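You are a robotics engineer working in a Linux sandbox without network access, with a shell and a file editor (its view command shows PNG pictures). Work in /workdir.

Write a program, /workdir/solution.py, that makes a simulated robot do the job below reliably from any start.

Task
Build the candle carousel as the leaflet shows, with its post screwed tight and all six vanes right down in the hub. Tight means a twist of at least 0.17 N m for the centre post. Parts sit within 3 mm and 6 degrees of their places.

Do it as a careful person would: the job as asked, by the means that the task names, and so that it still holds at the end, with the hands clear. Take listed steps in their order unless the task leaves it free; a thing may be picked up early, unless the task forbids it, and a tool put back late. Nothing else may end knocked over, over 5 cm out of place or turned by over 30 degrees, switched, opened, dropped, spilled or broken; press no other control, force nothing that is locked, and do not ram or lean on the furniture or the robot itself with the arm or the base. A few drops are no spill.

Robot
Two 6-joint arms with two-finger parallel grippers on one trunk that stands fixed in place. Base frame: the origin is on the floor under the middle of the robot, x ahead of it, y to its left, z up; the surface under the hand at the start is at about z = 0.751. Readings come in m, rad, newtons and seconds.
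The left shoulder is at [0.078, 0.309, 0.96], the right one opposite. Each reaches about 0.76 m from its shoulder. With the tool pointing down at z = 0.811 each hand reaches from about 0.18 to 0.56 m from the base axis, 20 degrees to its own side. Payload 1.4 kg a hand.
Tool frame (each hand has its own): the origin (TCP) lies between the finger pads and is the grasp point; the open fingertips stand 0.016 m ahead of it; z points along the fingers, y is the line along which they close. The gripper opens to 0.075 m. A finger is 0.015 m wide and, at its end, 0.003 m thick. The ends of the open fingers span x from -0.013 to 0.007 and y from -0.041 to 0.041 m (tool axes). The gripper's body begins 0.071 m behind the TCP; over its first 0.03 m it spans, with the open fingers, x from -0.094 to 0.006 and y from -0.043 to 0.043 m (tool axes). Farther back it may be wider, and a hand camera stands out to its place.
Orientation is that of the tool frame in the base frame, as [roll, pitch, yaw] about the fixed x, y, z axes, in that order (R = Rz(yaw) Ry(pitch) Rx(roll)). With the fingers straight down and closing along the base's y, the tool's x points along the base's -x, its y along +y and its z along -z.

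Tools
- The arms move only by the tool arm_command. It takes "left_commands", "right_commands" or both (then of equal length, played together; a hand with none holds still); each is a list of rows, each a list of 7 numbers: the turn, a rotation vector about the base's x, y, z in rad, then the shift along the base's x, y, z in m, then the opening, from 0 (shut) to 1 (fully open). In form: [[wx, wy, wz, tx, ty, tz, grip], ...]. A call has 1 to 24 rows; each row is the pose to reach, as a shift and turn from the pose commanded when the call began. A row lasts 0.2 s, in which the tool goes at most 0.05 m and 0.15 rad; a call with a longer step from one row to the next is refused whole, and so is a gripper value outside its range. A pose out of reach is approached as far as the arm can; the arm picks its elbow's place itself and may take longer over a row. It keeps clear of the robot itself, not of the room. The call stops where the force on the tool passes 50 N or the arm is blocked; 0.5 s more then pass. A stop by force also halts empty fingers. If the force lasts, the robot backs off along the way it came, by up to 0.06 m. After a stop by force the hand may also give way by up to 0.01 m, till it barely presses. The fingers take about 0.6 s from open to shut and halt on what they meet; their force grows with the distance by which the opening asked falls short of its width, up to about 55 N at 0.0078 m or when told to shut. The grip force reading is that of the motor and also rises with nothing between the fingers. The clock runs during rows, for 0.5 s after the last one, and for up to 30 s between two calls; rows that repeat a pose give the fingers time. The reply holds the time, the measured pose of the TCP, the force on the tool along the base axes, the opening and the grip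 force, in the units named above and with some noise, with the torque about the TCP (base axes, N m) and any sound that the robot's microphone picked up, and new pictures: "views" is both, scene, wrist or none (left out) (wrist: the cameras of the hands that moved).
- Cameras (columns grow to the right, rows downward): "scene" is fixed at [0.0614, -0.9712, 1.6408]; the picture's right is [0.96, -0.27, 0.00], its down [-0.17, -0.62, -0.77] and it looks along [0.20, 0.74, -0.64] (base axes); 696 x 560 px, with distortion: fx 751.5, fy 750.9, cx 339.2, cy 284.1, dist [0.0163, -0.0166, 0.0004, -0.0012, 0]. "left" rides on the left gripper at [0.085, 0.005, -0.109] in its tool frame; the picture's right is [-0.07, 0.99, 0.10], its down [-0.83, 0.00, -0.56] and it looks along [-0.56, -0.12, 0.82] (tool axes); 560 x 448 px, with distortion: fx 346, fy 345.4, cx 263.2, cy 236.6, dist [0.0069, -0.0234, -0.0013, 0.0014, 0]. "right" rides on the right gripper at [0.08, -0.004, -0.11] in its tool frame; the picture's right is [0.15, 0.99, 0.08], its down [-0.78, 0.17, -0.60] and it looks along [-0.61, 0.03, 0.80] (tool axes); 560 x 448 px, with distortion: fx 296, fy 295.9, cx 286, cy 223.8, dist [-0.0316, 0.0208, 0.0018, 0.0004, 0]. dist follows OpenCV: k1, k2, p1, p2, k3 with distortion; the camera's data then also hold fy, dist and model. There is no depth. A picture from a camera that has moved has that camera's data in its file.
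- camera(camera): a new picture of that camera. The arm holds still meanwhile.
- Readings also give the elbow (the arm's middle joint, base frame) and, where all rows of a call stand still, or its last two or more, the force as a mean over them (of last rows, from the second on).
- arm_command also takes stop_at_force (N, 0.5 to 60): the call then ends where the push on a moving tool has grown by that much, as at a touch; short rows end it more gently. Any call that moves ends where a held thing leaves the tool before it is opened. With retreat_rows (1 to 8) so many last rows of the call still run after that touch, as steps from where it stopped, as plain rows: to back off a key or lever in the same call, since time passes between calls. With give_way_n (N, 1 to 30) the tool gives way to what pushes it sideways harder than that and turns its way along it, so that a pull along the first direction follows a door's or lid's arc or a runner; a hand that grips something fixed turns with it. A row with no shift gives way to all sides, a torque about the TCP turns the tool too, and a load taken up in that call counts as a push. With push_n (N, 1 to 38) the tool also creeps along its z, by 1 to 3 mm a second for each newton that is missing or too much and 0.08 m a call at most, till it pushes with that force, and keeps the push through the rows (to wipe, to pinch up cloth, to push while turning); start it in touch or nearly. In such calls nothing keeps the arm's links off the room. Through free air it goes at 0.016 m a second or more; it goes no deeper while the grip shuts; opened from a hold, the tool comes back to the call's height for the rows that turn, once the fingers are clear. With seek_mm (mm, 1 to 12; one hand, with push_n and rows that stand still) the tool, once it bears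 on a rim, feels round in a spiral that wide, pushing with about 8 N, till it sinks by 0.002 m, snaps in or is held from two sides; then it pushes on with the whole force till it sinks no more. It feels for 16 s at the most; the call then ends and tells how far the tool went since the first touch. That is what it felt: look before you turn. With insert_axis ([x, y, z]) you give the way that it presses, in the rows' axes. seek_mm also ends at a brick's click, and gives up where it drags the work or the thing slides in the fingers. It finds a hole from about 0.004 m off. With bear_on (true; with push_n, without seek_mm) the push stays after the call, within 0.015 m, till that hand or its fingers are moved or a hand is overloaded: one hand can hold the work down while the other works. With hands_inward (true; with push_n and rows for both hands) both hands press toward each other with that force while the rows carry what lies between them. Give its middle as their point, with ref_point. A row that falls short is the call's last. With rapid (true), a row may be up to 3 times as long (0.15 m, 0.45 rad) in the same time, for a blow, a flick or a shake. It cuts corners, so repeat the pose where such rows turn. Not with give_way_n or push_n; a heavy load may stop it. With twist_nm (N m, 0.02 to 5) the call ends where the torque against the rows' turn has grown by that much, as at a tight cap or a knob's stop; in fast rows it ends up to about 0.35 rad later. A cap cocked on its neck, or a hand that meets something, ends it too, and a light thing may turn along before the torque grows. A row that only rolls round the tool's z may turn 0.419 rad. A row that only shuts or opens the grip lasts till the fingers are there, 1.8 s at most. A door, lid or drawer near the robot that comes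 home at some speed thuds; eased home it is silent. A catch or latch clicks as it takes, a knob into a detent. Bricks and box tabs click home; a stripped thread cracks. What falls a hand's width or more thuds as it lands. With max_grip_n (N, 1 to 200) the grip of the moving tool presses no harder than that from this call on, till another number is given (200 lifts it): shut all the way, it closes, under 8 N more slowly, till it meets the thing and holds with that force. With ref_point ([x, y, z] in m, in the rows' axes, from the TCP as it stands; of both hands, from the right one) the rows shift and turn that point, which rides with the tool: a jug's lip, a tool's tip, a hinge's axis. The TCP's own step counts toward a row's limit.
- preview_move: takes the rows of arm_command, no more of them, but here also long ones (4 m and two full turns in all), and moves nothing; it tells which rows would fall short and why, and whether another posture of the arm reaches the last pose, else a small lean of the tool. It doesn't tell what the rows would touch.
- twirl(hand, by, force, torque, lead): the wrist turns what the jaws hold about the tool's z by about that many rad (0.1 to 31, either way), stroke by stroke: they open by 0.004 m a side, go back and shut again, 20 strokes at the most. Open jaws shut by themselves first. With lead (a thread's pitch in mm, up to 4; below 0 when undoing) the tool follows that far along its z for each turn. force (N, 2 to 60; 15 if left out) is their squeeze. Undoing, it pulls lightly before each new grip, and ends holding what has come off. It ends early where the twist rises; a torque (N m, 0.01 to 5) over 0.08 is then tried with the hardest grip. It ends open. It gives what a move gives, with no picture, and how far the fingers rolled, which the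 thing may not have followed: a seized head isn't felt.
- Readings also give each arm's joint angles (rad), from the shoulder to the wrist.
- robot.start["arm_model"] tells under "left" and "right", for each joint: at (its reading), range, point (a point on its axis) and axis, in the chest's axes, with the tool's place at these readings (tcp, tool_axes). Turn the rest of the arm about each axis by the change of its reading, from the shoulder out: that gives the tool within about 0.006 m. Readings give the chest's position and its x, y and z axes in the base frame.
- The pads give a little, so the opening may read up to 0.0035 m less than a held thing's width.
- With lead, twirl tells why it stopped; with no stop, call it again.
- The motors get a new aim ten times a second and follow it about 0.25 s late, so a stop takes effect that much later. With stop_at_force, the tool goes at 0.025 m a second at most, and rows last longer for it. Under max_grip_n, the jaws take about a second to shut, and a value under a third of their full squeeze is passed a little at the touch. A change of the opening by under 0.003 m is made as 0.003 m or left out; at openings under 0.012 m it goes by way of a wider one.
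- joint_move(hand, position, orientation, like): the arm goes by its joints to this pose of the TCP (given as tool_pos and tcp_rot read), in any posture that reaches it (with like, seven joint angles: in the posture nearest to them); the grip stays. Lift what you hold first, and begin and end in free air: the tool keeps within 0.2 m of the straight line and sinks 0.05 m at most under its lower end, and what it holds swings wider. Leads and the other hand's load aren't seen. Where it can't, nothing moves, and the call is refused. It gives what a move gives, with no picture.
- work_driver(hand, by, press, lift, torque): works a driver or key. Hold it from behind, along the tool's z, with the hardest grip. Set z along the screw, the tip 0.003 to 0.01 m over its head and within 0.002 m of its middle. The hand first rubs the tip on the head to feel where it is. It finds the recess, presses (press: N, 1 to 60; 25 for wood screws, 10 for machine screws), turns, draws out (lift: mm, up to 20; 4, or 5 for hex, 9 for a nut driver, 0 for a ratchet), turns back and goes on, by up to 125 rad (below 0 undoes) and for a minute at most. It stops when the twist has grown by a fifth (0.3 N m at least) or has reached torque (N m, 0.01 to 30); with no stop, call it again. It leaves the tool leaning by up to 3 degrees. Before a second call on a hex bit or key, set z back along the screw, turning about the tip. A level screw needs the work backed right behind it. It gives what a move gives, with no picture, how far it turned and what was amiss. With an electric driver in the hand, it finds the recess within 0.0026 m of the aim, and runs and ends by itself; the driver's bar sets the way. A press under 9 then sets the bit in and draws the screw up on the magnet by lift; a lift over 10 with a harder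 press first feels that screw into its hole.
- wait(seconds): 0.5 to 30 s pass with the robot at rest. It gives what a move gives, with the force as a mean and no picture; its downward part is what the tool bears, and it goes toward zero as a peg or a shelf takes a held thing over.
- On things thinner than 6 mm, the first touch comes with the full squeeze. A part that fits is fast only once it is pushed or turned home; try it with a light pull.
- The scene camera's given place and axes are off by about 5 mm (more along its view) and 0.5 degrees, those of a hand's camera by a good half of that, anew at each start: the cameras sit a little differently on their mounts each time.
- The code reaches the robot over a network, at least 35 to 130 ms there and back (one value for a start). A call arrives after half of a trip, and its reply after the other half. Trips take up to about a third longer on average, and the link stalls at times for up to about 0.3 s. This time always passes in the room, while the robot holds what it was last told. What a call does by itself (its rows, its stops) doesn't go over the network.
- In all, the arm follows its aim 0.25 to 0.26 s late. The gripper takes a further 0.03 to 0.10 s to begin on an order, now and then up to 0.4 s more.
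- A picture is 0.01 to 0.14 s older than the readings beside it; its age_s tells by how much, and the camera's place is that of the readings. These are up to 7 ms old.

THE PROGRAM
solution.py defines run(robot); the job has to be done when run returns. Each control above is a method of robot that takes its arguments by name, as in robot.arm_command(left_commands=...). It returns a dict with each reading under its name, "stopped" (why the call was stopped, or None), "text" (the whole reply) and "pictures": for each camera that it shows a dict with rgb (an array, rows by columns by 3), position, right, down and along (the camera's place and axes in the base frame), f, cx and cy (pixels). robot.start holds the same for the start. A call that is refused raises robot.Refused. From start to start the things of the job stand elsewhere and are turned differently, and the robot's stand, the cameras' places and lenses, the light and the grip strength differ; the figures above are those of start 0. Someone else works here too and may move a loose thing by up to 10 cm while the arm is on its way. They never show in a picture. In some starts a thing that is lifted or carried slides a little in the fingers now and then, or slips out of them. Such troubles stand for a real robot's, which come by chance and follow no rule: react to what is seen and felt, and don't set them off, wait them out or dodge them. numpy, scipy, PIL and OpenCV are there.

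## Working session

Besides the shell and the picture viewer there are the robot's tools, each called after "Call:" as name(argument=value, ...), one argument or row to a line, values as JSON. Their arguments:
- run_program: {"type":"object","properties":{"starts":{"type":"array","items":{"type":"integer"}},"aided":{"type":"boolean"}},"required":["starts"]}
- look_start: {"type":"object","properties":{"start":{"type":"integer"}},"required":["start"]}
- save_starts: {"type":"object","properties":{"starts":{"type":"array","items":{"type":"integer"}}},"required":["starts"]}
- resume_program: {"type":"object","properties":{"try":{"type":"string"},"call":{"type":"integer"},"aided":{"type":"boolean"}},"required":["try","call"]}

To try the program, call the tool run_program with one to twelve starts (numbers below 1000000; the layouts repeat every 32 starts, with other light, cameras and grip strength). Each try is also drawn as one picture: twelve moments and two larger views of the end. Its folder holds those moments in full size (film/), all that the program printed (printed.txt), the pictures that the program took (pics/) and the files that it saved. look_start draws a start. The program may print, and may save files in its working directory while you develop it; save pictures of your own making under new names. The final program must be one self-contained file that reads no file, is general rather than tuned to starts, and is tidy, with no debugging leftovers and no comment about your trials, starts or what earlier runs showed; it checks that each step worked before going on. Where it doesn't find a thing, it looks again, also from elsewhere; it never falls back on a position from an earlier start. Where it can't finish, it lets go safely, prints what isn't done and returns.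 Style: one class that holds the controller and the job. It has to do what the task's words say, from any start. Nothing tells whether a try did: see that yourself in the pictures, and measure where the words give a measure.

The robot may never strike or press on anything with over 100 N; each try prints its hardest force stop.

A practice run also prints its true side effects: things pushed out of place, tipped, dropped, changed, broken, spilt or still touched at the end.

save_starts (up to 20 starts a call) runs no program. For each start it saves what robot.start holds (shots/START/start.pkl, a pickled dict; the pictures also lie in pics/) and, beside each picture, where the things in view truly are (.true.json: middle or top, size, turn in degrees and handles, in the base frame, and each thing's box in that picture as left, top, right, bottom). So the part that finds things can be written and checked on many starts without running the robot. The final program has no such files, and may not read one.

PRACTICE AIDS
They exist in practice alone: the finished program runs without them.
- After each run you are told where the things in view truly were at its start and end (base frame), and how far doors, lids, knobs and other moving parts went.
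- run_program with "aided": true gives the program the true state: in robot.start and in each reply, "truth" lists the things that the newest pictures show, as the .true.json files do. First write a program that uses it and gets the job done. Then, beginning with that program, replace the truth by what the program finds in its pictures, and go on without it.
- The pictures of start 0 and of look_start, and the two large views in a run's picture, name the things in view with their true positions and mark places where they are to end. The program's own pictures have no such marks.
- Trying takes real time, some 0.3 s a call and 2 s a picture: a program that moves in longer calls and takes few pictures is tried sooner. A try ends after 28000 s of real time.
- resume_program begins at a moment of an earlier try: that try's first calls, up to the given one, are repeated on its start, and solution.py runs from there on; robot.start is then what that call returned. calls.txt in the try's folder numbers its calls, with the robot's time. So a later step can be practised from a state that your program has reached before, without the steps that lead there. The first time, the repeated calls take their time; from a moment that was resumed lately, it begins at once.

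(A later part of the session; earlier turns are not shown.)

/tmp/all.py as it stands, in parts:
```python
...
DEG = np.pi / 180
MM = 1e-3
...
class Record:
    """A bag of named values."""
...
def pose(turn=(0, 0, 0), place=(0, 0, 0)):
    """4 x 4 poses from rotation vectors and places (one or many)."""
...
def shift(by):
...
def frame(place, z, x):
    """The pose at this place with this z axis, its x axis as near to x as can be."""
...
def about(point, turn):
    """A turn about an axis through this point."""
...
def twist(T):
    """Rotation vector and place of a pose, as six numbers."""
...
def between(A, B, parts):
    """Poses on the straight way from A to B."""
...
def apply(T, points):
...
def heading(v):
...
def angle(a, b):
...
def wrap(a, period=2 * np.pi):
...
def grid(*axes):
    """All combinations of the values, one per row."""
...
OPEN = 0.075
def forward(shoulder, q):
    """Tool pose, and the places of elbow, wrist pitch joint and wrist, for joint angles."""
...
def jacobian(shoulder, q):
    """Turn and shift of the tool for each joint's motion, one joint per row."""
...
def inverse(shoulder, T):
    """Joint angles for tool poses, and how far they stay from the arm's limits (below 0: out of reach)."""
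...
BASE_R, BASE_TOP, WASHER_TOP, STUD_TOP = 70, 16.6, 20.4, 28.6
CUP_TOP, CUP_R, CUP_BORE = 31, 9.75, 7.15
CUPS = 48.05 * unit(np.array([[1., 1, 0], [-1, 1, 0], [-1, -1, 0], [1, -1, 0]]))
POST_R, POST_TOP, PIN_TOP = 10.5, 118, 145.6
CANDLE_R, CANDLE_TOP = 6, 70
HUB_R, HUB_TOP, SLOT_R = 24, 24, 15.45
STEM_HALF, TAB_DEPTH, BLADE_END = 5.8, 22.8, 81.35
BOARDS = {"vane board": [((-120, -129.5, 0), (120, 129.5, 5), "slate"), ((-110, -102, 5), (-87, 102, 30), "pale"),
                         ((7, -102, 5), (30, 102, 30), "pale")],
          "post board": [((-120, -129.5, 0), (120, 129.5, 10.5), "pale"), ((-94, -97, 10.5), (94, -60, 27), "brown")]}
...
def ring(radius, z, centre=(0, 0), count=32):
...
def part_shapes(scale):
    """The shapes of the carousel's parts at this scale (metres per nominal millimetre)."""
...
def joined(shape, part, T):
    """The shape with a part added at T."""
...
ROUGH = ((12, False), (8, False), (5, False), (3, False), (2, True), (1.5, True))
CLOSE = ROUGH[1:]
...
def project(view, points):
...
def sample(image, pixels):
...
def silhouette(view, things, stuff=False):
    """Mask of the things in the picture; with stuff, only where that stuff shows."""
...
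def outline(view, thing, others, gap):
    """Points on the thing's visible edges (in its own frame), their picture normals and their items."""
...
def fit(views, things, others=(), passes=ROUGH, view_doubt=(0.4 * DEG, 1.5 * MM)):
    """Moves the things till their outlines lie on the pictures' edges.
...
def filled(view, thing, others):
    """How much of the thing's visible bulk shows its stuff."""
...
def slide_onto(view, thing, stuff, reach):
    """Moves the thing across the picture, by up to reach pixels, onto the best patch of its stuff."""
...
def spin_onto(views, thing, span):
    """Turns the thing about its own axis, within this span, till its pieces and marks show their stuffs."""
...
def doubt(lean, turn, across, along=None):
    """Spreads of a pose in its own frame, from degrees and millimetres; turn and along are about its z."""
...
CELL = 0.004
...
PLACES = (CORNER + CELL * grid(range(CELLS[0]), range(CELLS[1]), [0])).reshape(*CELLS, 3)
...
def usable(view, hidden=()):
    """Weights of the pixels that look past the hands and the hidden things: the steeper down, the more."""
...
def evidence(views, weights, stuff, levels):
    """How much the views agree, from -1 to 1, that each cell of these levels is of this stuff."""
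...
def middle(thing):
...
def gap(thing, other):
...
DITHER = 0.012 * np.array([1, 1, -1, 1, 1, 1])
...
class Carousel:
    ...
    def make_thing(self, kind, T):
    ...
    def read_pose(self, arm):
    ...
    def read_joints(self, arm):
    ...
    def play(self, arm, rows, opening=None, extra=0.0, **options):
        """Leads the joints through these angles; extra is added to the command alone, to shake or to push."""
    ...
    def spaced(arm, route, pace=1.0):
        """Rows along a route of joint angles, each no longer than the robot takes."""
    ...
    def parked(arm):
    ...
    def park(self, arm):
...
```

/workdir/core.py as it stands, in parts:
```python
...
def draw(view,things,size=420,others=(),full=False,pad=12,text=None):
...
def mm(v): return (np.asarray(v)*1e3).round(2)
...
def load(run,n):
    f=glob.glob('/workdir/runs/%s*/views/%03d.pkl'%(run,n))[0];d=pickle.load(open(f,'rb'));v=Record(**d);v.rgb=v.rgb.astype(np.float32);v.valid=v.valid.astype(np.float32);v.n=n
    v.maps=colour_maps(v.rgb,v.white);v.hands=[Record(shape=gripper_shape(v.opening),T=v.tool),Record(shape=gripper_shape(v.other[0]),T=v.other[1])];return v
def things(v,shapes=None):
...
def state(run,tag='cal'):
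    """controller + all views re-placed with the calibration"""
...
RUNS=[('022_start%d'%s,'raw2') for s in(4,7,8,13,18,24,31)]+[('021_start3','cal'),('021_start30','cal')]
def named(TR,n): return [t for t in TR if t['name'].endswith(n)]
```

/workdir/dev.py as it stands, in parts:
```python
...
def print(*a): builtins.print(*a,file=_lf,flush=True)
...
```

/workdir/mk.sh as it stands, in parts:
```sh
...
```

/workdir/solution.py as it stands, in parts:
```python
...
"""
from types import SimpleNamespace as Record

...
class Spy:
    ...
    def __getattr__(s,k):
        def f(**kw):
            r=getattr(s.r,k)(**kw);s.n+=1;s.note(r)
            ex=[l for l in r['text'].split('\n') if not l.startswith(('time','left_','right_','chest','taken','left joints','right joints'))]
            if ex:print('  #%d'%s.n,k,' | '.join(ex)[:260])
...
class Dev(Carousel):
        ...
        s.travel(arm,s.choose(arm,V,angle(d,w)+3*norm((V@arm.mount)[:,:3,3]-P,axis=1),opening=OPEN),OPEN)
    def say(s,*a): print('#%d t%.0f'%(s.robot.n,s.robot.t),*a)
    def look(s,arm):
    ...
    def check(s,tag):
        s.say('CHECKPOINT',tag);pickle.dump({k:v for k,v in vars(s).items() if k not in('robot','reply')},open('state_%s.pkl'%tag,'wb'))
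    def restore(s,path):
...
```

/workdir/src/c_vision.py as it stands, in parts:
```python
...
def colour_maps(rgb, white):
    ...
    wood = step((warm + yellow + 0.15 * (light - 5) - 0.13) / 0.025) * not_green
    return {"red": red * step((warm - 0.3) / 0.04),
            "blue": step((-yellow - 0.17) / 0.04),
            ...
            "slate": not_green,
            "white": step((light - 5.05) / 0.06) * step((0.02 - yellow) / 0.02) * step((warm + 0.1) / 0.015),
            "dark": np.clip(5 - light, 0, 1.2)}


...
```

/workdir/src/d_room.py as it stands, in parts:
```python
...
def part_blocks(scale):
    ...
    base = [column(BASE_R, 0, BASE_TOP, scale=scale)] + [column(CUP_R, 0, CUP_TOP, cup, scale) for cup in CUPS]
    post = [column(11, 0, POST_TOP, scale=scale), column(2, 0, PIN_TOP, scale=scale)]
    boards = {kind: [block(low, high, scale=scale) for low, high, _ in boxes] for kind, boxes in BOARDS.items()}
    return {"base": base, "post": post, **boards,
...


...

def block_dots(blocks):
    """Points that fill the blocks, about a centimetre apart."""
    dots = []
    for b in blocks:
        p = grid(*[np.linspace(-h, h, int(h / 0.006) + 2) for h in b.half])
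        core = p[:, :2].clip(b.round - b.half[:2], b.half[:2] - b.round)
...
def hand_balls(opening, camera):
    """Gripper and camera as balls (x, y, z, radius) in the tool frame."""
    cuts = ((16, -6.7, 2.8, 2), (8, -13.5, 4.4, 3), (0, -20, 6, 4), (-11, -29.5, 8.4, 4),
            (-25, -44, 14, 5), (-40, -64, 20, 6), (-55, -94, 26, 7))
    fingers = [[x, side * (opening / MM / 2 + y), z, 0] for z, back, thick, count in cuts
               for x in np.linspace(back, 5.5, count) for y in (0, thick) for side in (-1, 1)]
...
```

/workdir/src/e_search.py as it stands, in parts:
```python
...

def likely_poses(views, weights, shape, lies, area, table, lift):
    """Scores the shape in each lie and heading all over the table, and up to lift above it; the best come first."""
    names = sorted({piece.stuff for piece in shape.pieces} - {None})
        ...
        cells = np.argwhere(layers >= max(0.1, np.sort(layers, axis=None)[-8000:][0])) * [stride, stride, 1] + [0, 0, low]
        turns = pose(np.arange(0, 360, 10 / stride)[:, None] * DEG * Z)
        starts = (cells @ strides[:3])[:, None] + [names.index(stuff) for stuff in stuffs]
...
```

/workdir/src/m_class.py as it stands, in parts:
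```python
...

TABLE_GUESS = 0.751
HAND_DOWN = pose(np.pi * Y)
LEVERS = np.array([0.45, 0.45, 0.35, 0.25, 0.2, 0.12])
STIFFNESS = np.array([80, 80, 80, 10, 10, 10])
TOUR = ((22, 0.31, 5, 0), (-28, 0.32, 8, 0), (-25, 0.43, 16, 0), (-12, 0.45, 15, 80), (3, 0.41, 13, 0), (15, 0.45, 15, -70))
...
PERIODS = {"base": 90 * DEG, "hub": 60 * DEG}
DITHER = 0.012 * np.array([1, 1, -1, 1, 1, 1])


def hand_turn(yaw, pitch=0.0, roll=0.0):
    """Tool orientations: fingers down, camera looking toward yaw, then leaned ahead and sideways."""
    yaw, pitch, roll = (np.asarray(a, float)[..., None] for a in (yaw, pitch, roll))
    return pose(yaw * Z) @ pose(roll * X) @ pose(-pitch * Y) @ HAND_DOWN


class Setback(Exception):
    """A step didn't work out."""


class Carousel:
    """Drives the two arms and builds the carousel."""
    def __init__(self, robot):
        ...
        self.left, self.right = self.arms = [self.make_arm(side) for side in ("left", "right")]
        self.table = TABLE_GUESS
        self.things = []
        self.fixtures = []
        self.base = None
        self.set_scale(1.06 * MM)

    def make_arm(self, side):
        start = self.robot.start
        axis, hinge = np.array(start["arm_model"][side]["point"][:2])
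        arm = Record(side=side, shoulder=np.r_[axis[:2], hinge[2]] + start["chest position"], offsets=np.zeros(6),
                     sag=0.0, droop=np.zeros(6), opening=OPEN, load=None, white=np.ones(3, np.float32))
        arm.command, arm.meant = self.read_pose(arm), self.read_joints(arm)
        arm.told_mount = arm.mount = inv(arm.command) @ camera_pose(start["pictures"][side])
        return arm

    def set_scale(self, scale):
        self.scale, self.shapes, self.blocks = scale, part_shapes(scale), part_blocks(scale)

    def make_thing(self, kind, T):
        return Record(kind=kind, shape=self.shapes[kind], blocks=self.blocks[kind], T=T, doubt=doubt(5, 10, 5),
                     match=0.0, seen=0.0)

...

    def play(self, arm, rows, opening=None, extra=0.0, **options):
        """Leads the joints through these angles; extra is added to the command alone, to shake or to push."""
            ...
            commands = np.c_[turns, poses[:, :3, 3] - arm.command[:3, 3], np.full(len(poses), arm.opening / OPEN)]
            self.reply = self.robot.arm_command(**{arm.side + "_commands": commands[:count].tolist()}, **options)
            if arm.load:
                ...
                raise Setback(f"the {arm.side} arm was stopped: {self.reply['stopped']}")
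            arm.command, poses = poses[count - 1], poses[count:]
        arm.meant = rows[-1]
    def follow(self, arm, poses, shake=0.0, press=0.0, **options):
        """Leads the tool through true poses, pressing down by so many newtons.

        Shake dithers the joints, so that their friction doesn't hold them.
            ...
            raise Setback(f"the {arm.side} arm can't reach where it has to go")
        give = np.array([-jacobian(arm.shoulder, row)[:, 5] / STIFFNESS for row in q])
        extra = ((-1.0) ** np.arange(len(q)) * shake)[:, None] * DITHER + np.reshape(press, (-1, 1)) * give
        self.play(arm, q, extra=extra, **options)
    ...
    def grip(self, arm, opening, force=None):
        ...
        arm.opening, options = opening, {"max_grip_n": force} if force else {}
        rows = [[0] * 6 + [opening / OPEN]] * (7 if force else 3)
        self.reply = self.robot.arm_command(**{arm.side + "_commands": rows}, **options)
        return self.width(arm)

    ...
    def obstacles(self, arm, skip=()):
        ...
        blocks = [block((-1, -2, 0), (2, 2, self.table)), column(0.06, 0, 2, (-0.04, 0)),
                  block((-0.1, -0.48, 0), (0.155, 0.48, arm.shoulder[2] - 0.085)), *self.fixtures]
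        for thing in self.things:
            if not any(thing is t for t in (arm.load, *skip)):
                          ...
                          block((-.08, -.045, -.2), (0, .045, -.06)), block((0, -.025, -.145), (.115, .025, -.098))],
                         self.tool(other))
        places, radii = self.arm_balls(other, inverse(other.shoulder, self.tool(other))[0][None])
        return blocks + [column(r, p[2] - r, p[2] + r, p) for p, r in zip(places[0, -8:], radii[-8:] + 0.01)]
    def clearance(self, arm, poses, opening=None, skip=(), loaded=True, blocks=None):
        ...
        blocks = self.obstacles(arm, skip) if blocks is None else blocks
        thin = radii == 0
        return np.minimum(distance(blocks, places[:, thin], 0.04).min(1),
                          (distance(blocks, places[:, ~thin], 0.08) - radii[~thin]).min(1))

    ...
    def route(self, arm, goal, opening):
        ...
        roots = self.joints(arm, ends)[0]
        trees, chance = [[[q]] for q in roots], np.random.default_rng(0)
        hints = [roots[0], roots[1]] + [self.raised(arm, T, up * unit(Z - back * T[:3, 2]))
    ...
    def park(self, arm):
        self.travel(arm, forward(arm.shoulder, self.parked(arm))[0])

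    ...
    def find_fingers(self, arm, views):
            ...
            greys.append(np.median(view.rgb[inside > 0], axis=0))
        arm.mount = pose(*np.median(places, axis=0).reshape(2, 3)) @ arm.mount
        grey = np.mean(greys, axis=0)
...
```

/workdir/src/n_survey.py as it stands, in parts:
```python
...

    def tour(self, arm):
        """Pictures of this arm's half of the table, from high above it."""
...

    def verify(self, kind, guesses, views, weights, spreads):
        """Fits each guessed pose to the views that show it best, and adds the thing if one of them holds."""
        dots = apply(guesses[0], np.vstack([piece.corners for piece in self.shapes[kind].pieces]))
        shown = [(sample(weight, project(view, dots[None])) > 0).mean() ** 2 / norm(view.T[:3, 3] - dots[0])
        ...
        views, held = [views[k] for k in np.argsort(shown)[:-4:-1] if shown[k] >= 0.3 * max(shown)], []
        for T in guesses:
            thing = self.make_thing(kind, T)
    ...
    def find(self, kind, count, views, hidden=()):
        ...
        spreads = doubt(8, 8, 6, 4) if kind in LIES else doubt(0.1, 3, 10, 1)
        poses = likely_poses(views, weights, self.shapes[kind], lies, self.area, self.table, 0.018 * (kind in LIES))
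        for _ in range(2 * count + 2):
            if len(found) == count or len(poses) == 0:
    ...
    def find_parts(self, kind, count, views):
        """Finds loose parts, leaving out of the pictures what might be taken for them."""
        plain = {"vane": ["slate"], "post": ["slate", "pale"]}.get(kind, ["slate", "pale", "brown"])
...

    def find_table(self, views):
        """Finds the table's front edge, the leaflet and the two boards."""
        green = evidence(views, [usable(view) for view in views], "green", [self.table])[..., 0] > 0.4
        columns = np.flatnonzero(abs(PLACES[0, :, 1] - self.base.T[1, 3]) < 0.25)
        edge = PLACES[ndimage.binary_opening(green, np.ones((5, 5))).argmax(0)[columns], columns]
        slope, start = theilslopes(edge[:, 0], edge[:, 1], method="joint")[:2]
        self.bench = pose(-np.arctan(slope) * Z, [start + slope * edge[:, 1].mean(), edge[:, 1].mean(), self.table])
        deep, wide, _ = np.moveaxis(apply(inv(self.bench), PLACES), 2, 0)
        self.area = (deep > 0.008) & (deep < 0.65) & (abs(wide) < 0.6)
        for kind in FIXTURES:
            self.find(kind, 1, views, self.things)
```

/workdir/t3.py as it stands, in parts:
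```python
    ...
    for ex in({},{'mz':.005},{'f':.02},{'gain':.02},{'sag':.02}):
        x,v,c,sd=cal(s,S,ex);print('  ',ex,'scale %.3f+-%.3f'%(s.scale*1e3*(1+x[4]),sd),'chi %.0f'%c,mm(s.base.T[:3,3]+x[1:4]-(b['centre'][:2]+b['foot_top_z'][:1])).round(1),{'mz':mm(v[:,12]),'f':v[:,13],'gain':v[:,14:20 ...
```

```bash
cd /workdir && python3 - <<'E'
import re
p='src/e_search.py';s=open(p).read()
s=s.replace('''def likely_poses(views, weights, shape, lies, area, table, lift):
    """Scores the shape in each lie and heading all over the table, and up to lift above it; the best come first."""''','''def likely_poses(views, weights, shape, lies, headings, area, table, lift):
    """Scores the shape in each lie and heading all over the table, and up to lift above it; the best come first."""''')
s=s.replace("turns = pose(np.arange(0, 360, 10 / stride)[:, None] * DEG * Z)","turns = pose(np.arange(*headings, 10 * DEG / stride)[:, None] * Z)")
open(p,'w').write(s)
p='src/n_survey.py';s=open(p).read()
s=s.replace('''        poses = likely_poses(views, weights, self.shapes[kind], lies, self.area, self.table, 0.018 * (kind in LIES))
''','''        headings = heading(-self.bench[:3, 1]) + np.array([-1, 1]) * (20 if kind == "leaflet" else 180) * DEG
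        poses = likely_poses(views, weights, self.shapes[kind], lies, headings, self.area, self.table,
                             0.018 * (kind in LIES))
''')
open(p,'w').write(s)
E
cat > t5.py <<'E'
from core import *
import sys
IMS=[]
for run,tag in [RUNS[int(i)] for i in sys.argv[1]]:
    s,V,TR=state(run,tag);V=V[:22];b=named(TR,'base')[0];off=s.base.T[:3,3]-[*b['centre'][:2],b['foot_top_z'][0]]
    s.base=s.make_thing('base',s.base.T);s.things=[s.base];t0=time.time()
    FIXTURES=('leaflet',);import core;core.FIXTURES=FIXTURES
    s.find_table(V);u=named(TR,'leaflet')[0]
    print(run,u['centre'],u['yaw'],[(mm(t.T[:3,3]-off-u['centre'])[:2],round(heading(t.T[:3,0])/DEG-u['yaw'],1),round(t.match,2)) for t in s.things[1:]])
    for t in s.things[1:]:IMS+=[draw(v,[t],330,full=True) for v in t.log[2][:2]]
mont(IMS,'v/f%s.png'%sys.argv[1][0],4,1)
E
export OMP_NUM_THREADS=1; (python3 t5.py 0123 > /tmp/a.txt 2>&1 &  python3 t5.py 45678 > /tmp/b.txt 2>&1; wait); cat /tmp/a.txt /tmp/b.txt
```

```text
022_start4 [0.725, 0.186, 0.874] -84.0 []
022_start7 [0.724, -0.003, 0.881] -92.0 []
022_start8 [0.831, 0.148, 0.879] -85.0 [(array([6.65, 2.83]), np.float64(-0.1), np.float64(0.51))]
022_start13 [0.717, 0.089, 0.892] -89.0 []
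022_start18 [0.726, 0.091, 0.892] -92.0 [(array([ 2.98, -7.71]), np.float64(-0.2), np.float64(0.57))]
022_start24 [0.709, 0.061, 0.88] -95.0 [(array([ 2.35, -5.7 ]), np.float64(0.3), np.float64(0.44))]
022_start31 [0.681, 0.003, 0.877] -93.0 []
021_start3 [0.687, 0.078, 0.892] -84.0 []
021_start30 [0.808, 0.091, 0.891] -93.0 []
```

```bash
cd /workdir && cat > /tmp/t6.py <<'E'
import sys;sys.path.insert(0,'/workdir')
from core import *
IMS=[]
for run,tag in [RUNS[i] for i in (0,6)]:
    s,V,TR=state(run,tag);V=V[:22];u=named(TR,'leaflet')[0]
    t=s.make_thing('leaflet',pose(u['yaw']*DEG*Z,u['centre'][:2]+[s.table]))
    sc=[(silhouette(v,[t])*usable(v)).sum() for v in V]
    for k in np.argsort(sc)[::-1][[0,3]]:
        v=V[k];IMS+=[draw(v,[t],330,full=True),cv2.resize((np.dstack([v.maps['white'],v.maps['white'],usable(v)])*255).astype(np.uint8),(330,264))]
mont(IMS,'v/a.png',4,1)
E
export OMP_NUM_THREADS=1; python3 /tmp/t6.py
```

```text
(no output)
```

View /workdir/v/a.png

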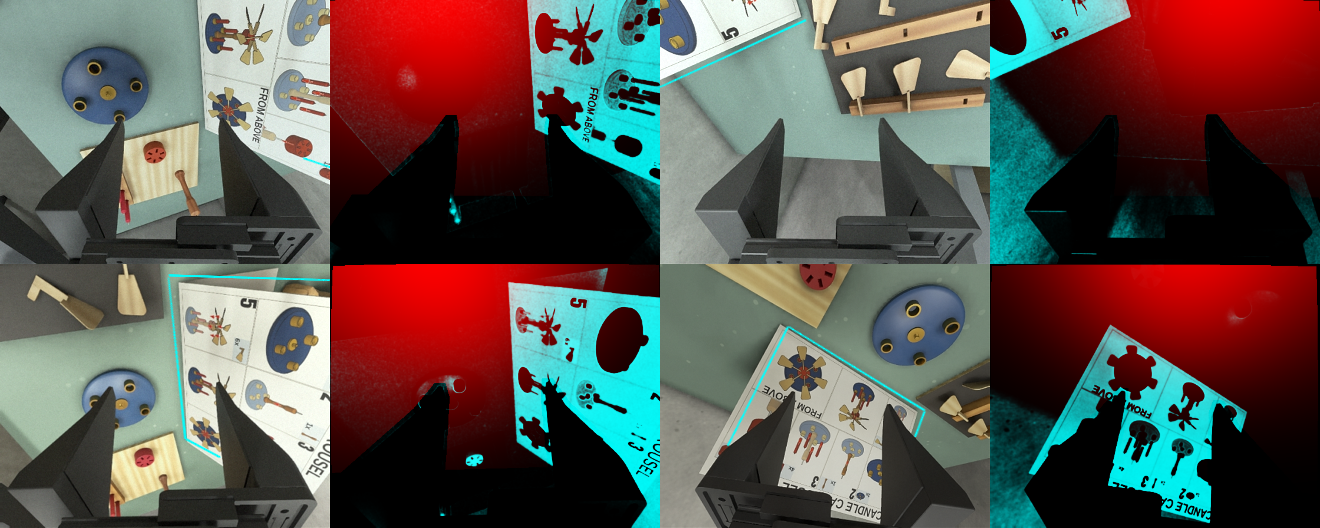

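```bash
cd /workdir && python3 - <<'E'
p='src/c_vision.py';s=open(p).read()
s=s.replace('''    return {"red": red''','''    paper = step((light - 5.05) / 0.06) * step((0.02 - yellow) / 0.02) * step((warm + 0.1) / 0.015)
    return {"red": red''')
s=s.replace('''"white": step((light - 5.05) / 0.06) * step((0.02 - yellow) / 0.02) * step((warm + 0.1) / 0.015),''','''"white": cv2.morphologyEx(paper, cv2.MORPH_CLOSE, np.ones((61, 61), np.uint8)),''')
open(p,'w').write(s)
E
export OMP_NUM_THREADS=1; (python3 t5.py 0123 > /tmp/a.txt 2>&1 &  python3 t5.py 45678 > /tmp/b.txt 2>&1; wait); cat /tmp/a.txt /tmp/b.txt | sed 's/np.float64//g'
cat > x7.py <<'E'
def run(robot):
    s=Dev(robot);R=s.right;r=s.robot
    s.park(R)
    def rep(tag):
        q=np.array([R.meant]*22);s.play(R,q,extra=((-1.)**np.arange(22)*(1-np.arange(22)/20).clip(0,1))[:,None]*DITHER);s.say(tag,tw(inv(R.command)@s.read_pose(R)))
    def sync():
        s.reply=r.joint_move(hand='right',position=s.reply['right_tool_pos'],orientation=s.reply['right_tcp_rot'],like=s.reply['right_joint angles']);print(s.reply['text'][:300])
    rep('parked');print(list(s.reply.keys()))
    s.reply=r.arm_command(right_commands=[[0,0,0,0,0,0.04*k,1] for k in range(1,13)]);print(s.reply['text'],s.reply['stopped'])
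    T=s.read_pose(R);sync();s.say('synced',tw(inv(T)@s.read_pose(R)));R.command=T;R.meant=s.read_joints(R)
    s.play(R,s.spaced(R,[R.meant,s.parked(R)]));rep('after shortfall')
    # force stop in free air
    s.reply=r.arm_command(right_commands=[[0,0,0,0.01*k,0,-0.005*k,1] for k in range(1,9)],stop_at_force=0.5);print(s.reply['stopped'])
    R.command=s.read_pose(R);R.meant=s.read_joints(R);rep('after stop, no sync')
    T=s.read_pose(R);sync();R.command=T;R.meant=s.read_joints(R);rep('after sync')
E
./mk.sh x7.py
```

```text
022_start4 [0.725, 0.186, 0.874] -84.0 [(array([ 3.96, -2.56]), (-1.4), (0.58))]
022_start7 [0.724, -0.003, 0.881] -92.0 [(array([3.95, 3.37]), (0.7), (0.44))]
022_start8 [0.831, 0.148, 0.879] -85.0 [(array([2.56, 1.59]), (-0.3), (0.47))]
022_start13 [0.717, 0.089, 0.892] -89.0 [(array([-0.45, -2.21]), (-0.3), (0.58))]
022_start18 [0.726, 0.091, 0.892] -92.0 [(array([-8.98,  0.72]), (0.1), (0.49))]
022_start24 [0.709, 0.061, 0.88] -95.0 [(array([-7.53,  2.96]), (-3.2), (0.33))]
022_start31 [0.681, 0.003, 0.877] -93.0 [(array([ 2.41, -3.93]), (-1.6), (0.48))]
021_start3 [0.687, 0.078, 0.892] -84.0 [(array([2.74, 2.7 ]), (0.5), (0.75))]
021_start30 [0.808, 0.091, 0.891] -93.0 [(array([-4.72, -8.29]), (-2.2), (0.69))]
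```

Call:
run_program(
  starts=[0],
)

```text
start 0: the program ran to its end; ended at 27 s after 10 calls; force stops 0; side effects: none; picture: runs/023_start0/film.png
truly, at the start (base frame, m): carousel base middle [0.431, -0.03, 0.769], turned -178.0 degrees; thin red candle middle [0.345, -0.229, 0.808], turned 84.0 degrees; thin red candle middle [0.347, -0.281, 0.808], turned -5.0 degrees; thin red candle middle [0.349, -0.332, 0.808], turned -32.0 degrees; thin red candle middle [0.351, -0.384, 0.808], turned 1.0 degrees; vane hub middle [0.448, -0.176, 0.776], turned 145.0 degrees; wooden vane middle [0.27, 0.297, 0.764], turned -68.0 degrees; wooden vane middle [0.405, 0.321, 0.785], turned -86.0 degrees; wooden vane middle [0.542, 0.326, 0.764], turned 5.0 degrees; wooden vane middle [0.327, 0.183, 0.785], turned -86.0 degrees; wooden vane middle [0.415, 0.189, 0.785], turned -86.0 degrees; wooden vane middle [0.502, 0.196, 0.785], turned -86.0 degrees; centre post middle [0.493, -0.36, 0.844], turned -51.0 degrees; vane board middle [0.41, 0.253, 0.768], turned -86.0 degrees; carousel post board middle [0.435, -0.303, 0.766], turned -88.0 degrees; black bag middle [0.079, 0.782, 0.95], its own corners [[-0.045, 0.581, 0.949], [0.218, 0.592, 0.952], [0.202, 0.991, 0.949], [-0.061, 0.98, 0.949]], 100% lying open
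truly, at the end (base frame, m): carousel base middle [0.431, -0.03, 0.769], turned -178.0 degrees; thin red candle middle [0.345, -0.229, 0.808], turned 84.0 degrees; thin red candle middle [0.347, -0.281, 0.808], turned -5.0 degrees; thin red candle middle [0.349, -0.332, 0.808], turned -32.0 degrees; thin red candle middle [0.351, -0.384, 0.808], turned 1.0 degrees; vane hub middle [0.448, -0.176, 0.776], turned 145.0 degrees; wooden vane middle [0.27, 0.297, 0.764], turned -68.0 degrees; wooden vane middle [0.405, 0.321, 0.785], turned -86.0 degrees; wooden vane middle [0.542, 0.326, 0.764], turned 5.0 degrees; wooden vane middle [0.327, 0.183, 0.785], turned -86.0 degrees; wooden vane middle [0.415, 0.189, 0.785], turned -86.0 degrees; wooden vane middle [0.502, 0.196, 0.785], turned -86.0 degrees; centre post middle [0.493, -0.36, 0.844], turned -51.0 degrees; carousel post board middle [0.435, -0.303, 0.766], turned -88.0 degrees; vane board middle [0.41, 0.253, 0.768], turned -86.0 degrees; black bag middle [0.079, 0.782, 0.95], its own corners [[-0.045, 0.581, 0.949], [0.218, 0.592, 0.952], [0.202, 0.991, 0.949], [-0.061, 0.98, 0.949]], 100% lying open
```

```bash
cd /workdir && cat $(ls -d runs/* | tail -1)/out.txt | cut -c1-400
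```

```text
#2 t7 parked [0.1 0.  0. ] deg [-0.1 -0.2  0.3] mm
['stopped', 'text', 'time', 'left_tool_pos', 'left_tcp_rot', 'left_ft_force', 'left_ft_torque', 'left_width', 'left_grasp_force', 'left_joint angles', 'left_elbow', 'right_tool_pos', 'right_tcp_rot', 'right_ft_force', 'right_ft_torque', 'right_width', 'right_grasp_force', 'right_joint angles', 'right_elbow', "right joints allow a turn about the tool's z of", 'chest position', 'chest axes', 'pictur
  #3 arm_command right hand out of reach, approached as far as the arm can: row 3 (row 3: joint 4 at its end (1 is at the shoulder); short by 0.04 m and 0.0 rad)
time: 8.6
left_tool_pos: [0.2808, 0.4387, 1.0004]
left_tcp_rot: [3.124, 0.005, -3.14]
left_ft_force: [-0.4, -0.3, 0.7]
left_ft_torque: [-0.03, 0.01, 0.01]
left_width: 0.075
left_grasp_force: 0.0
left_joint angles: [-0.475, 0.091, 0.0, 1.648, 1.389, 1.583, -0.475]
left_elbow: [0.0989, 0.3201, 1.223]
right_tool_pos: [0.3014, -0.4161, 1.1008]
right_tcp_rot: [-3.14, 0.293, 2.693]
right_ft_force: [-1.5, 0.2, -0.2]
right_ft_torque: [-0.04, -0.04, -0.02]
right_width: 0.075
right_grasp_force: 0.0
right_joint angles: [-0.447, -0.005, 0.0, 1.323, 1.532, 1.573, 0.002]
right_elbow: [0.0772, -0.3081, 1.2241]
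right hand out of reach, approached as far as the arm can: row 3 (row 3: joint 4 at its end (1 is at the shoulder); short by 0.04 m and 0.0 rad)
right joints allow a turn about the tool's z of: [2.094, -2.094]
chest position: [0.0001, 0.0, 0.96]
chest axes: [[1.0, 0.0, 0.0], [0.0, 1.0, 0.0], [0.0, 0.0, 1.0]] None
time: 9.3
left_tool_pos: [0.2808, 0.4387, 1.0004]
left_tcp_rot: [3.124, 0.005, -3.14]
left_ft_force: [1.0, -0.7, -0.3]
left_ft_torque: [0.01, 0.0, -0.02]
left_width: 0.075
left_grasp_force: 0.2
left_joint angles: [-0.475, 0.091, 0.0, 1.648, 1.389, 1.583, -0.475]
left_elbow: [0.0989, 0.3201, 1.223]
r
#4 t9 synced [0.  0.  0.1] deg [ 0.  -0.4 -0. ] mm
#6 t16 after shortfall [0. 0. 0.] deg [ 0.3 -0.1  0.2] mm
  #7 arm_command stopped in row 1 (right hand): the force on the tool changed by as much as was asked; the commanded pose now lies on the row's line, as far along as the tool got
stopped in row 1 (right hand): the force on the tool changed by as much as was asked; the commanded pose now lies on the row's line, as far along as the tool got
#8 t22 after stop, no sync [ 0.1 -0.2 -0.1] deg [-0.7  0.1 -0.7] mm
time: 22.4
left_tool_pos: [0.2808, 0.4387, 1.0004]
left_tcp_rot: [3.124, 0.005, -3.14]
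left_ft_force: [0.1, -0.5, -0.1]
left_ft_torque: [0.02, 0.03, -0.04]
left_width: 0.075
left_grasp_force: 0.1
left_joint angles: [-0.475, 0.091, 0.0, 1.648, 1.389, 1.583, -0.475]
left_elbow: [0.0989, 0.3201, 1.223]
#10 t27 after sync [0.  0.2 0.1] deg [0.4 0.1 0.4] mm
```

```bash
cd /workdir && cp -r src old/src3 && python3 - <<'E'
def sub(p,a,b,n=1):
    s=open(p).read();assert a in s,(p,a);open(p,'w').write(s.replace(a,b,n))
p='src/d_room.py'
sub(p,'''    post = [column(11, 0, POST_TOP, scale=scale), column(2, 0, PIN_TOP, scale=scale)]
''','''    post = [column(*size, scale=scale) for size in ((12.6, 0, 14), (7, 14, 78), (POST_R, 78, POST_TOP), (2, 0, PIN_TOP))]
''')
sub(p,'''def block_dots(blocks):
    """Points that fill the blocks, about a centimetre apart."""''','''def block_dots(blocks, apart=0.012):
    """Points that fill the blocks."""''')
sub(p,"int(h / 0.006) + 2","int(2 * h / apart) + 2")
sub(p,'''    """Gripper and camera as balls (x, y, z, radius) in the tool frame."""''','''    """Gripper and camera as balls (x, y, z, radius) in the tool frame; the fingertips need less room than the rest."""''')
sub(p,'''    fingers = [[x, side * (opening / MM / 2 + y), z, 0] for z, back, thick, count in cuts''','''    fingers = [[x, side * (opening / MM / 2 + y), z, min(-2.5 - z / 4, 0)] for z, back, thick, count in cuts''')
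open('src/f_grasps.py','w').write('''# ---------------------------------------------------------------- grasps

HAND_DOWN = pose(np.pi * Y)
HOVER, LIFT = 0.045, 0.035
RELAY = 4.0

# Where the fingers may close: place, roll of their closing line about x, width, depth between them, cost.
SITES = {"post": [((0, 0, 104), 0, 2 * POST_R, 9, 2 * RELAY), ((0, 0, 50), 0, 13, 6, RELAY)],
         "candle": [((0, 0, 58), 0, 2 * CANDLE_R, 9, 2 * RELAY), ((0, 0, 14), 0, 2 * CANDLE_R, 4, RELAY)],
         "hub": [((0, 0, 15), 0, 2 * HUB_R, 7, RELAY)],
         "vane": [((8, 0, 2), 0, 3.8, 5, 2 * RELAY), ((24, 0, 0), 0, 3.8, 3, RELAY + 0.5),
                  ((24, 0, 0), 90, 2 * STEM_HALF, 3, RELAY + 0.5), ((74, 0, 0), 30, 42.1, 6, RELAY),
                  ((68, 13, 7.5), 120, 2, 4, RELAY), ((68, -13, -7.5), 120, 2, 4, RELAY)]}


def hand_turn(yaw, pitch=0.0):
    """Tool orientations: fingers down, camera looking toward yaw, then leaned ahead."""
    yaw, pitch = (np.asarray(a, float)[..., None] for a in (yaw, pitch))
    return pose(yaw * Z) @ pose(-pitch * Y) @ HAND_DOWN


def make_grasps(site, scale, round_, leans=(-180, 179), play=0.018):
    """Tool poses that close on a site, in its part's frame; a round part can be taken from all sides."""
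    place, roll, width, depth, cost = site
    yaw, lean = grid(np.arange(0, 360, 15 if round_ else 180), np.arange(leans[0], leans[1] + 1, 7.5)).T
    T = (pose(roll * DEG * X, np.array(place) * scale) @ hand_turn(yaw * DEG, lean * DEG)
         @ shift(np.array([0.3 * depth, 0, depth - 16]) * MM))
    return Record(T=T, yaw=yaw, lean=lean, costs=np.full(len(T), float(cost)), width=width * scale,
                  opening=min(width * scale + play, OPEN))


def part_grasps(kind, blocks, scale):
    """A loose part's grasps, site by site; those whose fingers would close on more than the site are barred."""
    families, dots = [make_grasps(site, scale, kind != "vane") for site in SITES[kind]], block_dots(blocks, 0.005)
    for grasps in families:
        x, y, z = np.moveaxis((dots - grasps.T[:, None, :3, 3]) @ grasps.T[:, :3, :3], 2, 0) / MM
        caught = (z < 18) & (x < 7) & (x > 0.85 * z - 23) & (abs(y) > grasps.width / MM / 2 + 1)
        grasps.costs[caught.any(1)] = np.inf
    return families


''')
p='src/m_class.py'
s=open(p).read()
a=s.index('def hand_turn');b=s.index('class Setback');s=s[:a]+s[b:]
s=s.replace('HAND_DOWN = pose(np.pi * Y)\n','')
s=s.replace('''DITHER = 0.012 * np.array([1, 1, -1, 1, 1, 1])
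''','''DITHER = 0.012 * np.array([1, 1, -1, 1, 1, 1])

# The leaflet's steps. Seats are in the host's frame; a part's foot enters so far above its seat. The tool's
# lean against the part's axis is given as least, best and most; squeeze and pushes are in newtons.
FITS = {"post": Record(seats=shift([WASHER_TOP * Z]), foot=0, entry=STUD_TOP - WASHER_TOP, leans=(15, 27, 70),
                       squeeze=40, pushes=()),
        "candle": Record(seats=shift(CUPS + BASE_TOP * Z), foot=0, entry=CUP_TOP - BASE_TOP, leans=(37, 48, 70),
                         squeeze=22, pushes=(3, 8, 15, 22, 30)),
        "hub": Record(seats=shift([147.6 * Z]), foot=0, entry=18.4, leans=(10, 27, 70),
                      squeeze=30, pushes=(2, 5, 10)),
        "vane": Record(seats=pose(np.arange(6)[:, None] * 60 * DEG * Z) @ shift([SLOT_R, 0, HUB_TOP + STEM_HALF]),
                       foot=-TAB_DEPTH, entry=TAB_DEPTH - STEM_HALF, leans=(-8, 22, 32),
                       squeeze=200, pushes=(8, 15, 22, 28, 33, 38))}
''')
s=s.replace('''        self.table = TABLE_GUESS
        self.things = []
        self.fixtures = []
        self.base = None
        self.set_scale(1.06 * MM)
''','''        self.set_scale(1.06 * MM)
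        self.table, self.bench = TABLE_GUESS, None
        self.area = (PLACES[..., 0] > 0.25) & (abs(PLACES[..., 1]) < 0.4)
        self.fences = [block((0.2, -1, 0), (1, 1, self.table + 0.18)), block((0.62, -1, 0), (1, 1, self.table + 0.28))]
        self.base, self.hub = self.make_thing("base", shift(self.table * Z)), None
        self.things = []
        self.fitted = {kind: [] for kind in FITS}  # the seats that hold their parts
        self.started = None  # a part that stands in its seat but isn't home
        self.letdowns = []  # tool poses of grasps that failed
        self.chance = np.random.default_rng(0)
''')
s=s.replace('''        self.scale, self.shapes, self.blocks = scale, part_shapes(scale), part_blocks(scale)
''','''        self.scale, self.shapes, self.blocks = scale, part_shapes(scale), part_blocks(scale)
        self.grasps = {kind: part_grasps(kind, self.blocks[kind], scale) for kind in SITES}
''')
s=s.replace('''T=T, doubt=doubt(5, 10, 5),
                     match=0.0, seen=0.0)''','''T=T)''')
s=s.replace('''    def play(self, arm, rows''','''    def send(self, arm, rows, **options):
        """Sends rows to one arm. If it ends short of them, it is told to stay where it is."""
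        self.reply = self.robot.arm_command(**{arm.side + "_commands": rows}, **options)
        if arm.load:
            arm.load.T = self.tool(arm) @ arm.hold
        if self.reply["stopped"] or "short by" in self.reply["text"]:
            why, arm.command, arm.meant = self.reply["stopped"], self.read_pose(arm), self.read_joints(arm)
            place, turn, like = (self.reply[f"{arm.side}_{key}"] for key in ("tool_pos", "tcp_rot", "joint angles"))
            self.reply = self.robot.joint_move(hand=arm.side, position=place, orientation=turn, like=like)
            raise Setback(why or f"the {arm.side} arm fell short")

    def play(self, arm, rows''')
a=s.index('            self.reply = self.robot.arm_command(**{arm.side + "_commands": commands');b=s.index('            arm.command, poses = poses[count - 1]')
s=s[:a]+'            self.send(arm, commands[:count].tolist(), **options)\n'+s[b:]
s=s.replace('''        """Leads the tool through true poses, pressing down by so many newtons.
''','''        """Leads the tool through true poses, pressing its load down by so many newtons.
''')
s=s.replace('''        give = np.array([-jacobian(arm.shoulder, row)[:, 5] / STIFFNESS for row in q])
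''','''        levers = np.asarray(poses)[:, :3, :3] @ (arm.hold[:3, 3] if arm.load else 0 * Z)
        give = np.array([jacobian(arm.shoulder, row) @ np.r_[np.cross(lever, -Z), -Z] / STIFFNESS
                         for row, lever in zip(q + self.joint_errors(arm, q), levers)])
''')
s=s.replace('''        rows = [[0] * 6 + [opening / OPEN]] * (7 if force else 3)
        self.reply = self.robot.arm_command(**{arm.side + "_commands": rows}, **options)
''','''        self.send(arm, [[0] * 6 + [opening / OPEN]] * (7 if force else 4), **options)
''')
s=s.replace('''                  block((-0.1, -0.48, 0), (0.155, 0.48, arm.shoulder[2] - 0.085)), *self.fixtures]''','''                  block((-0.1, -0.48, 0), (0.155, 0.48, arm.shoulder[2] - 0.085)),
                  column(0.06, 0, arm.shoulder[2] + 0.1, arm.shoulder), *self.fences]''')
s=s.replace('''                         self.tool(other))
        places, radii = self.arm_balls(other, inverse(other.shoulder, self.tool(other))[0][None])''','''                         self.aim(other))
        places, radii = self.arm_balls(other, inverse(other.shoulder, self.aim(other))[0][None], loaded=False)''')
s=s.replace('''        thin = radii == 0
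        return np.minimum(distance(blocks, places[:, thin], 0.04).min(1),
                          (distance(blocks, places[:, ~thin], 0.08) - radii[~thin]).min(1))''','''        return np.minimum(*[(distance(blocks, places[:, group], far) - radii[group]).min(1)
                            for group, far in ((radii <= 0, 0.04), (radii > 0, 0.08))])''')
s=s.replace('''        trees, chance = [[[q]] for q in roots], np.random.default_rng(0)''','''        trees, chance = [[[q]] for q in roots], self.chance''')
s=s.replace('''        self.travel(arm, forward(arm.shoulder, self.parked(arm))[0])''','''        if norm(arm.meant - self.parked(arm)) > 0.01:
            self.travel(arm, self.reached(arm, self.parked(arm)))''')
s=s.replace('''        arm.mount = pose(*np.median(places, axis=0).reshape(2, 3)) @ arm.mount''','''        arm.seen_mount = arm.mount = pose(*np.median(places, axis=0).reshape(2, 3)) @ arm.mount''')
open(p,'w').write(s)

p='src/n_survey.py'
s=open(p).read()
a=s.index('    def tour');b=s.index('    def verify')
s=s[:a]+'''    def tour(self, arm, stray=0.0):
        """Pictures of this arm's half of the table from high above it; with stray, from new places."""
        views, outward = [], np.sign(arm.shoulder[1])
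        for stop in TOUR:
            offsets = self.chance.uniform(-1, 1, (200, 5)) * np.linspace(0, 2, 200)[:, None]
            swing, reach, lean, turn, height = (np.r_[stop, 0.25] + offsets * [10, 0.04, 10, 30, 0.04]).T
            poses = (pose(outward * swing[:, None] * DEG * Z, np.r_[arm.shoulder[:2], self.table])
                     @ shift(np.c_[reach, 0 * reach, height]) @ hand_turn(0, lean * DEG)
                     @ pose(outward * turn[:, None] * DEG * Z))
            costs = abs(norm(offsets, axis=1) - stray) + 9 * (self.joints(arm, poses)[1] < 0)
            self.travel(arm, self.choose(arm, poses, costs, 0.025, opening=OPEN), OPEN)
            views.append(self.look(arm))
        return views

    def circle(self, arm, target, count, ranges):
        """Pictures of the target from postures as different as can be."""
        poses = self.viewpoints(arm, target, ranges, gaze=18)
        poses, views = poses[self.clearance(arm, poses, OPEN) > 0.025], []
        if len(poses) >= count:
            q = self.joints(arm, poses)[0] * [3, 1.5, 1, 1.5, 2, 0.7]
            chosen = [int(np.argmin(norm(q - q.mean(0), axis=1)))]
            while len(chosen) < count:
                chosen.append(int(np.argmax(norm(q[:, None] - q[chosen], axis=2).min(1))))
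            for k in sorted(chosen, key=lambda k: q[k, 5]):
                self.travel(arm, poses[k], OPEN)
                views.append(self.look(arm))
        self.park(arm)
        return views

    def sight_base(self, view):
        """The base's pose in the camera's frame, however wrong the camera's own pose may be."""
        base = self.make_thing("base", self.base.T)
        base.doubt = doubt(6, 6, 30)
        slide_onto(view, base, "blue", 120)
        self.refine([view], base, ROUGH[:1] + ROUGH)
        return Record(view=view, seen=inv(view.T) @ base.T, spread=base.spread, match=base.match)

    def calibrate(self, views):
        """Finds the joints' errors, the parts' size and the base's pose that explain all these views of the base."""
        sights = [sight for sight in map(self.sight_base, views) if sight.match > 0.45]
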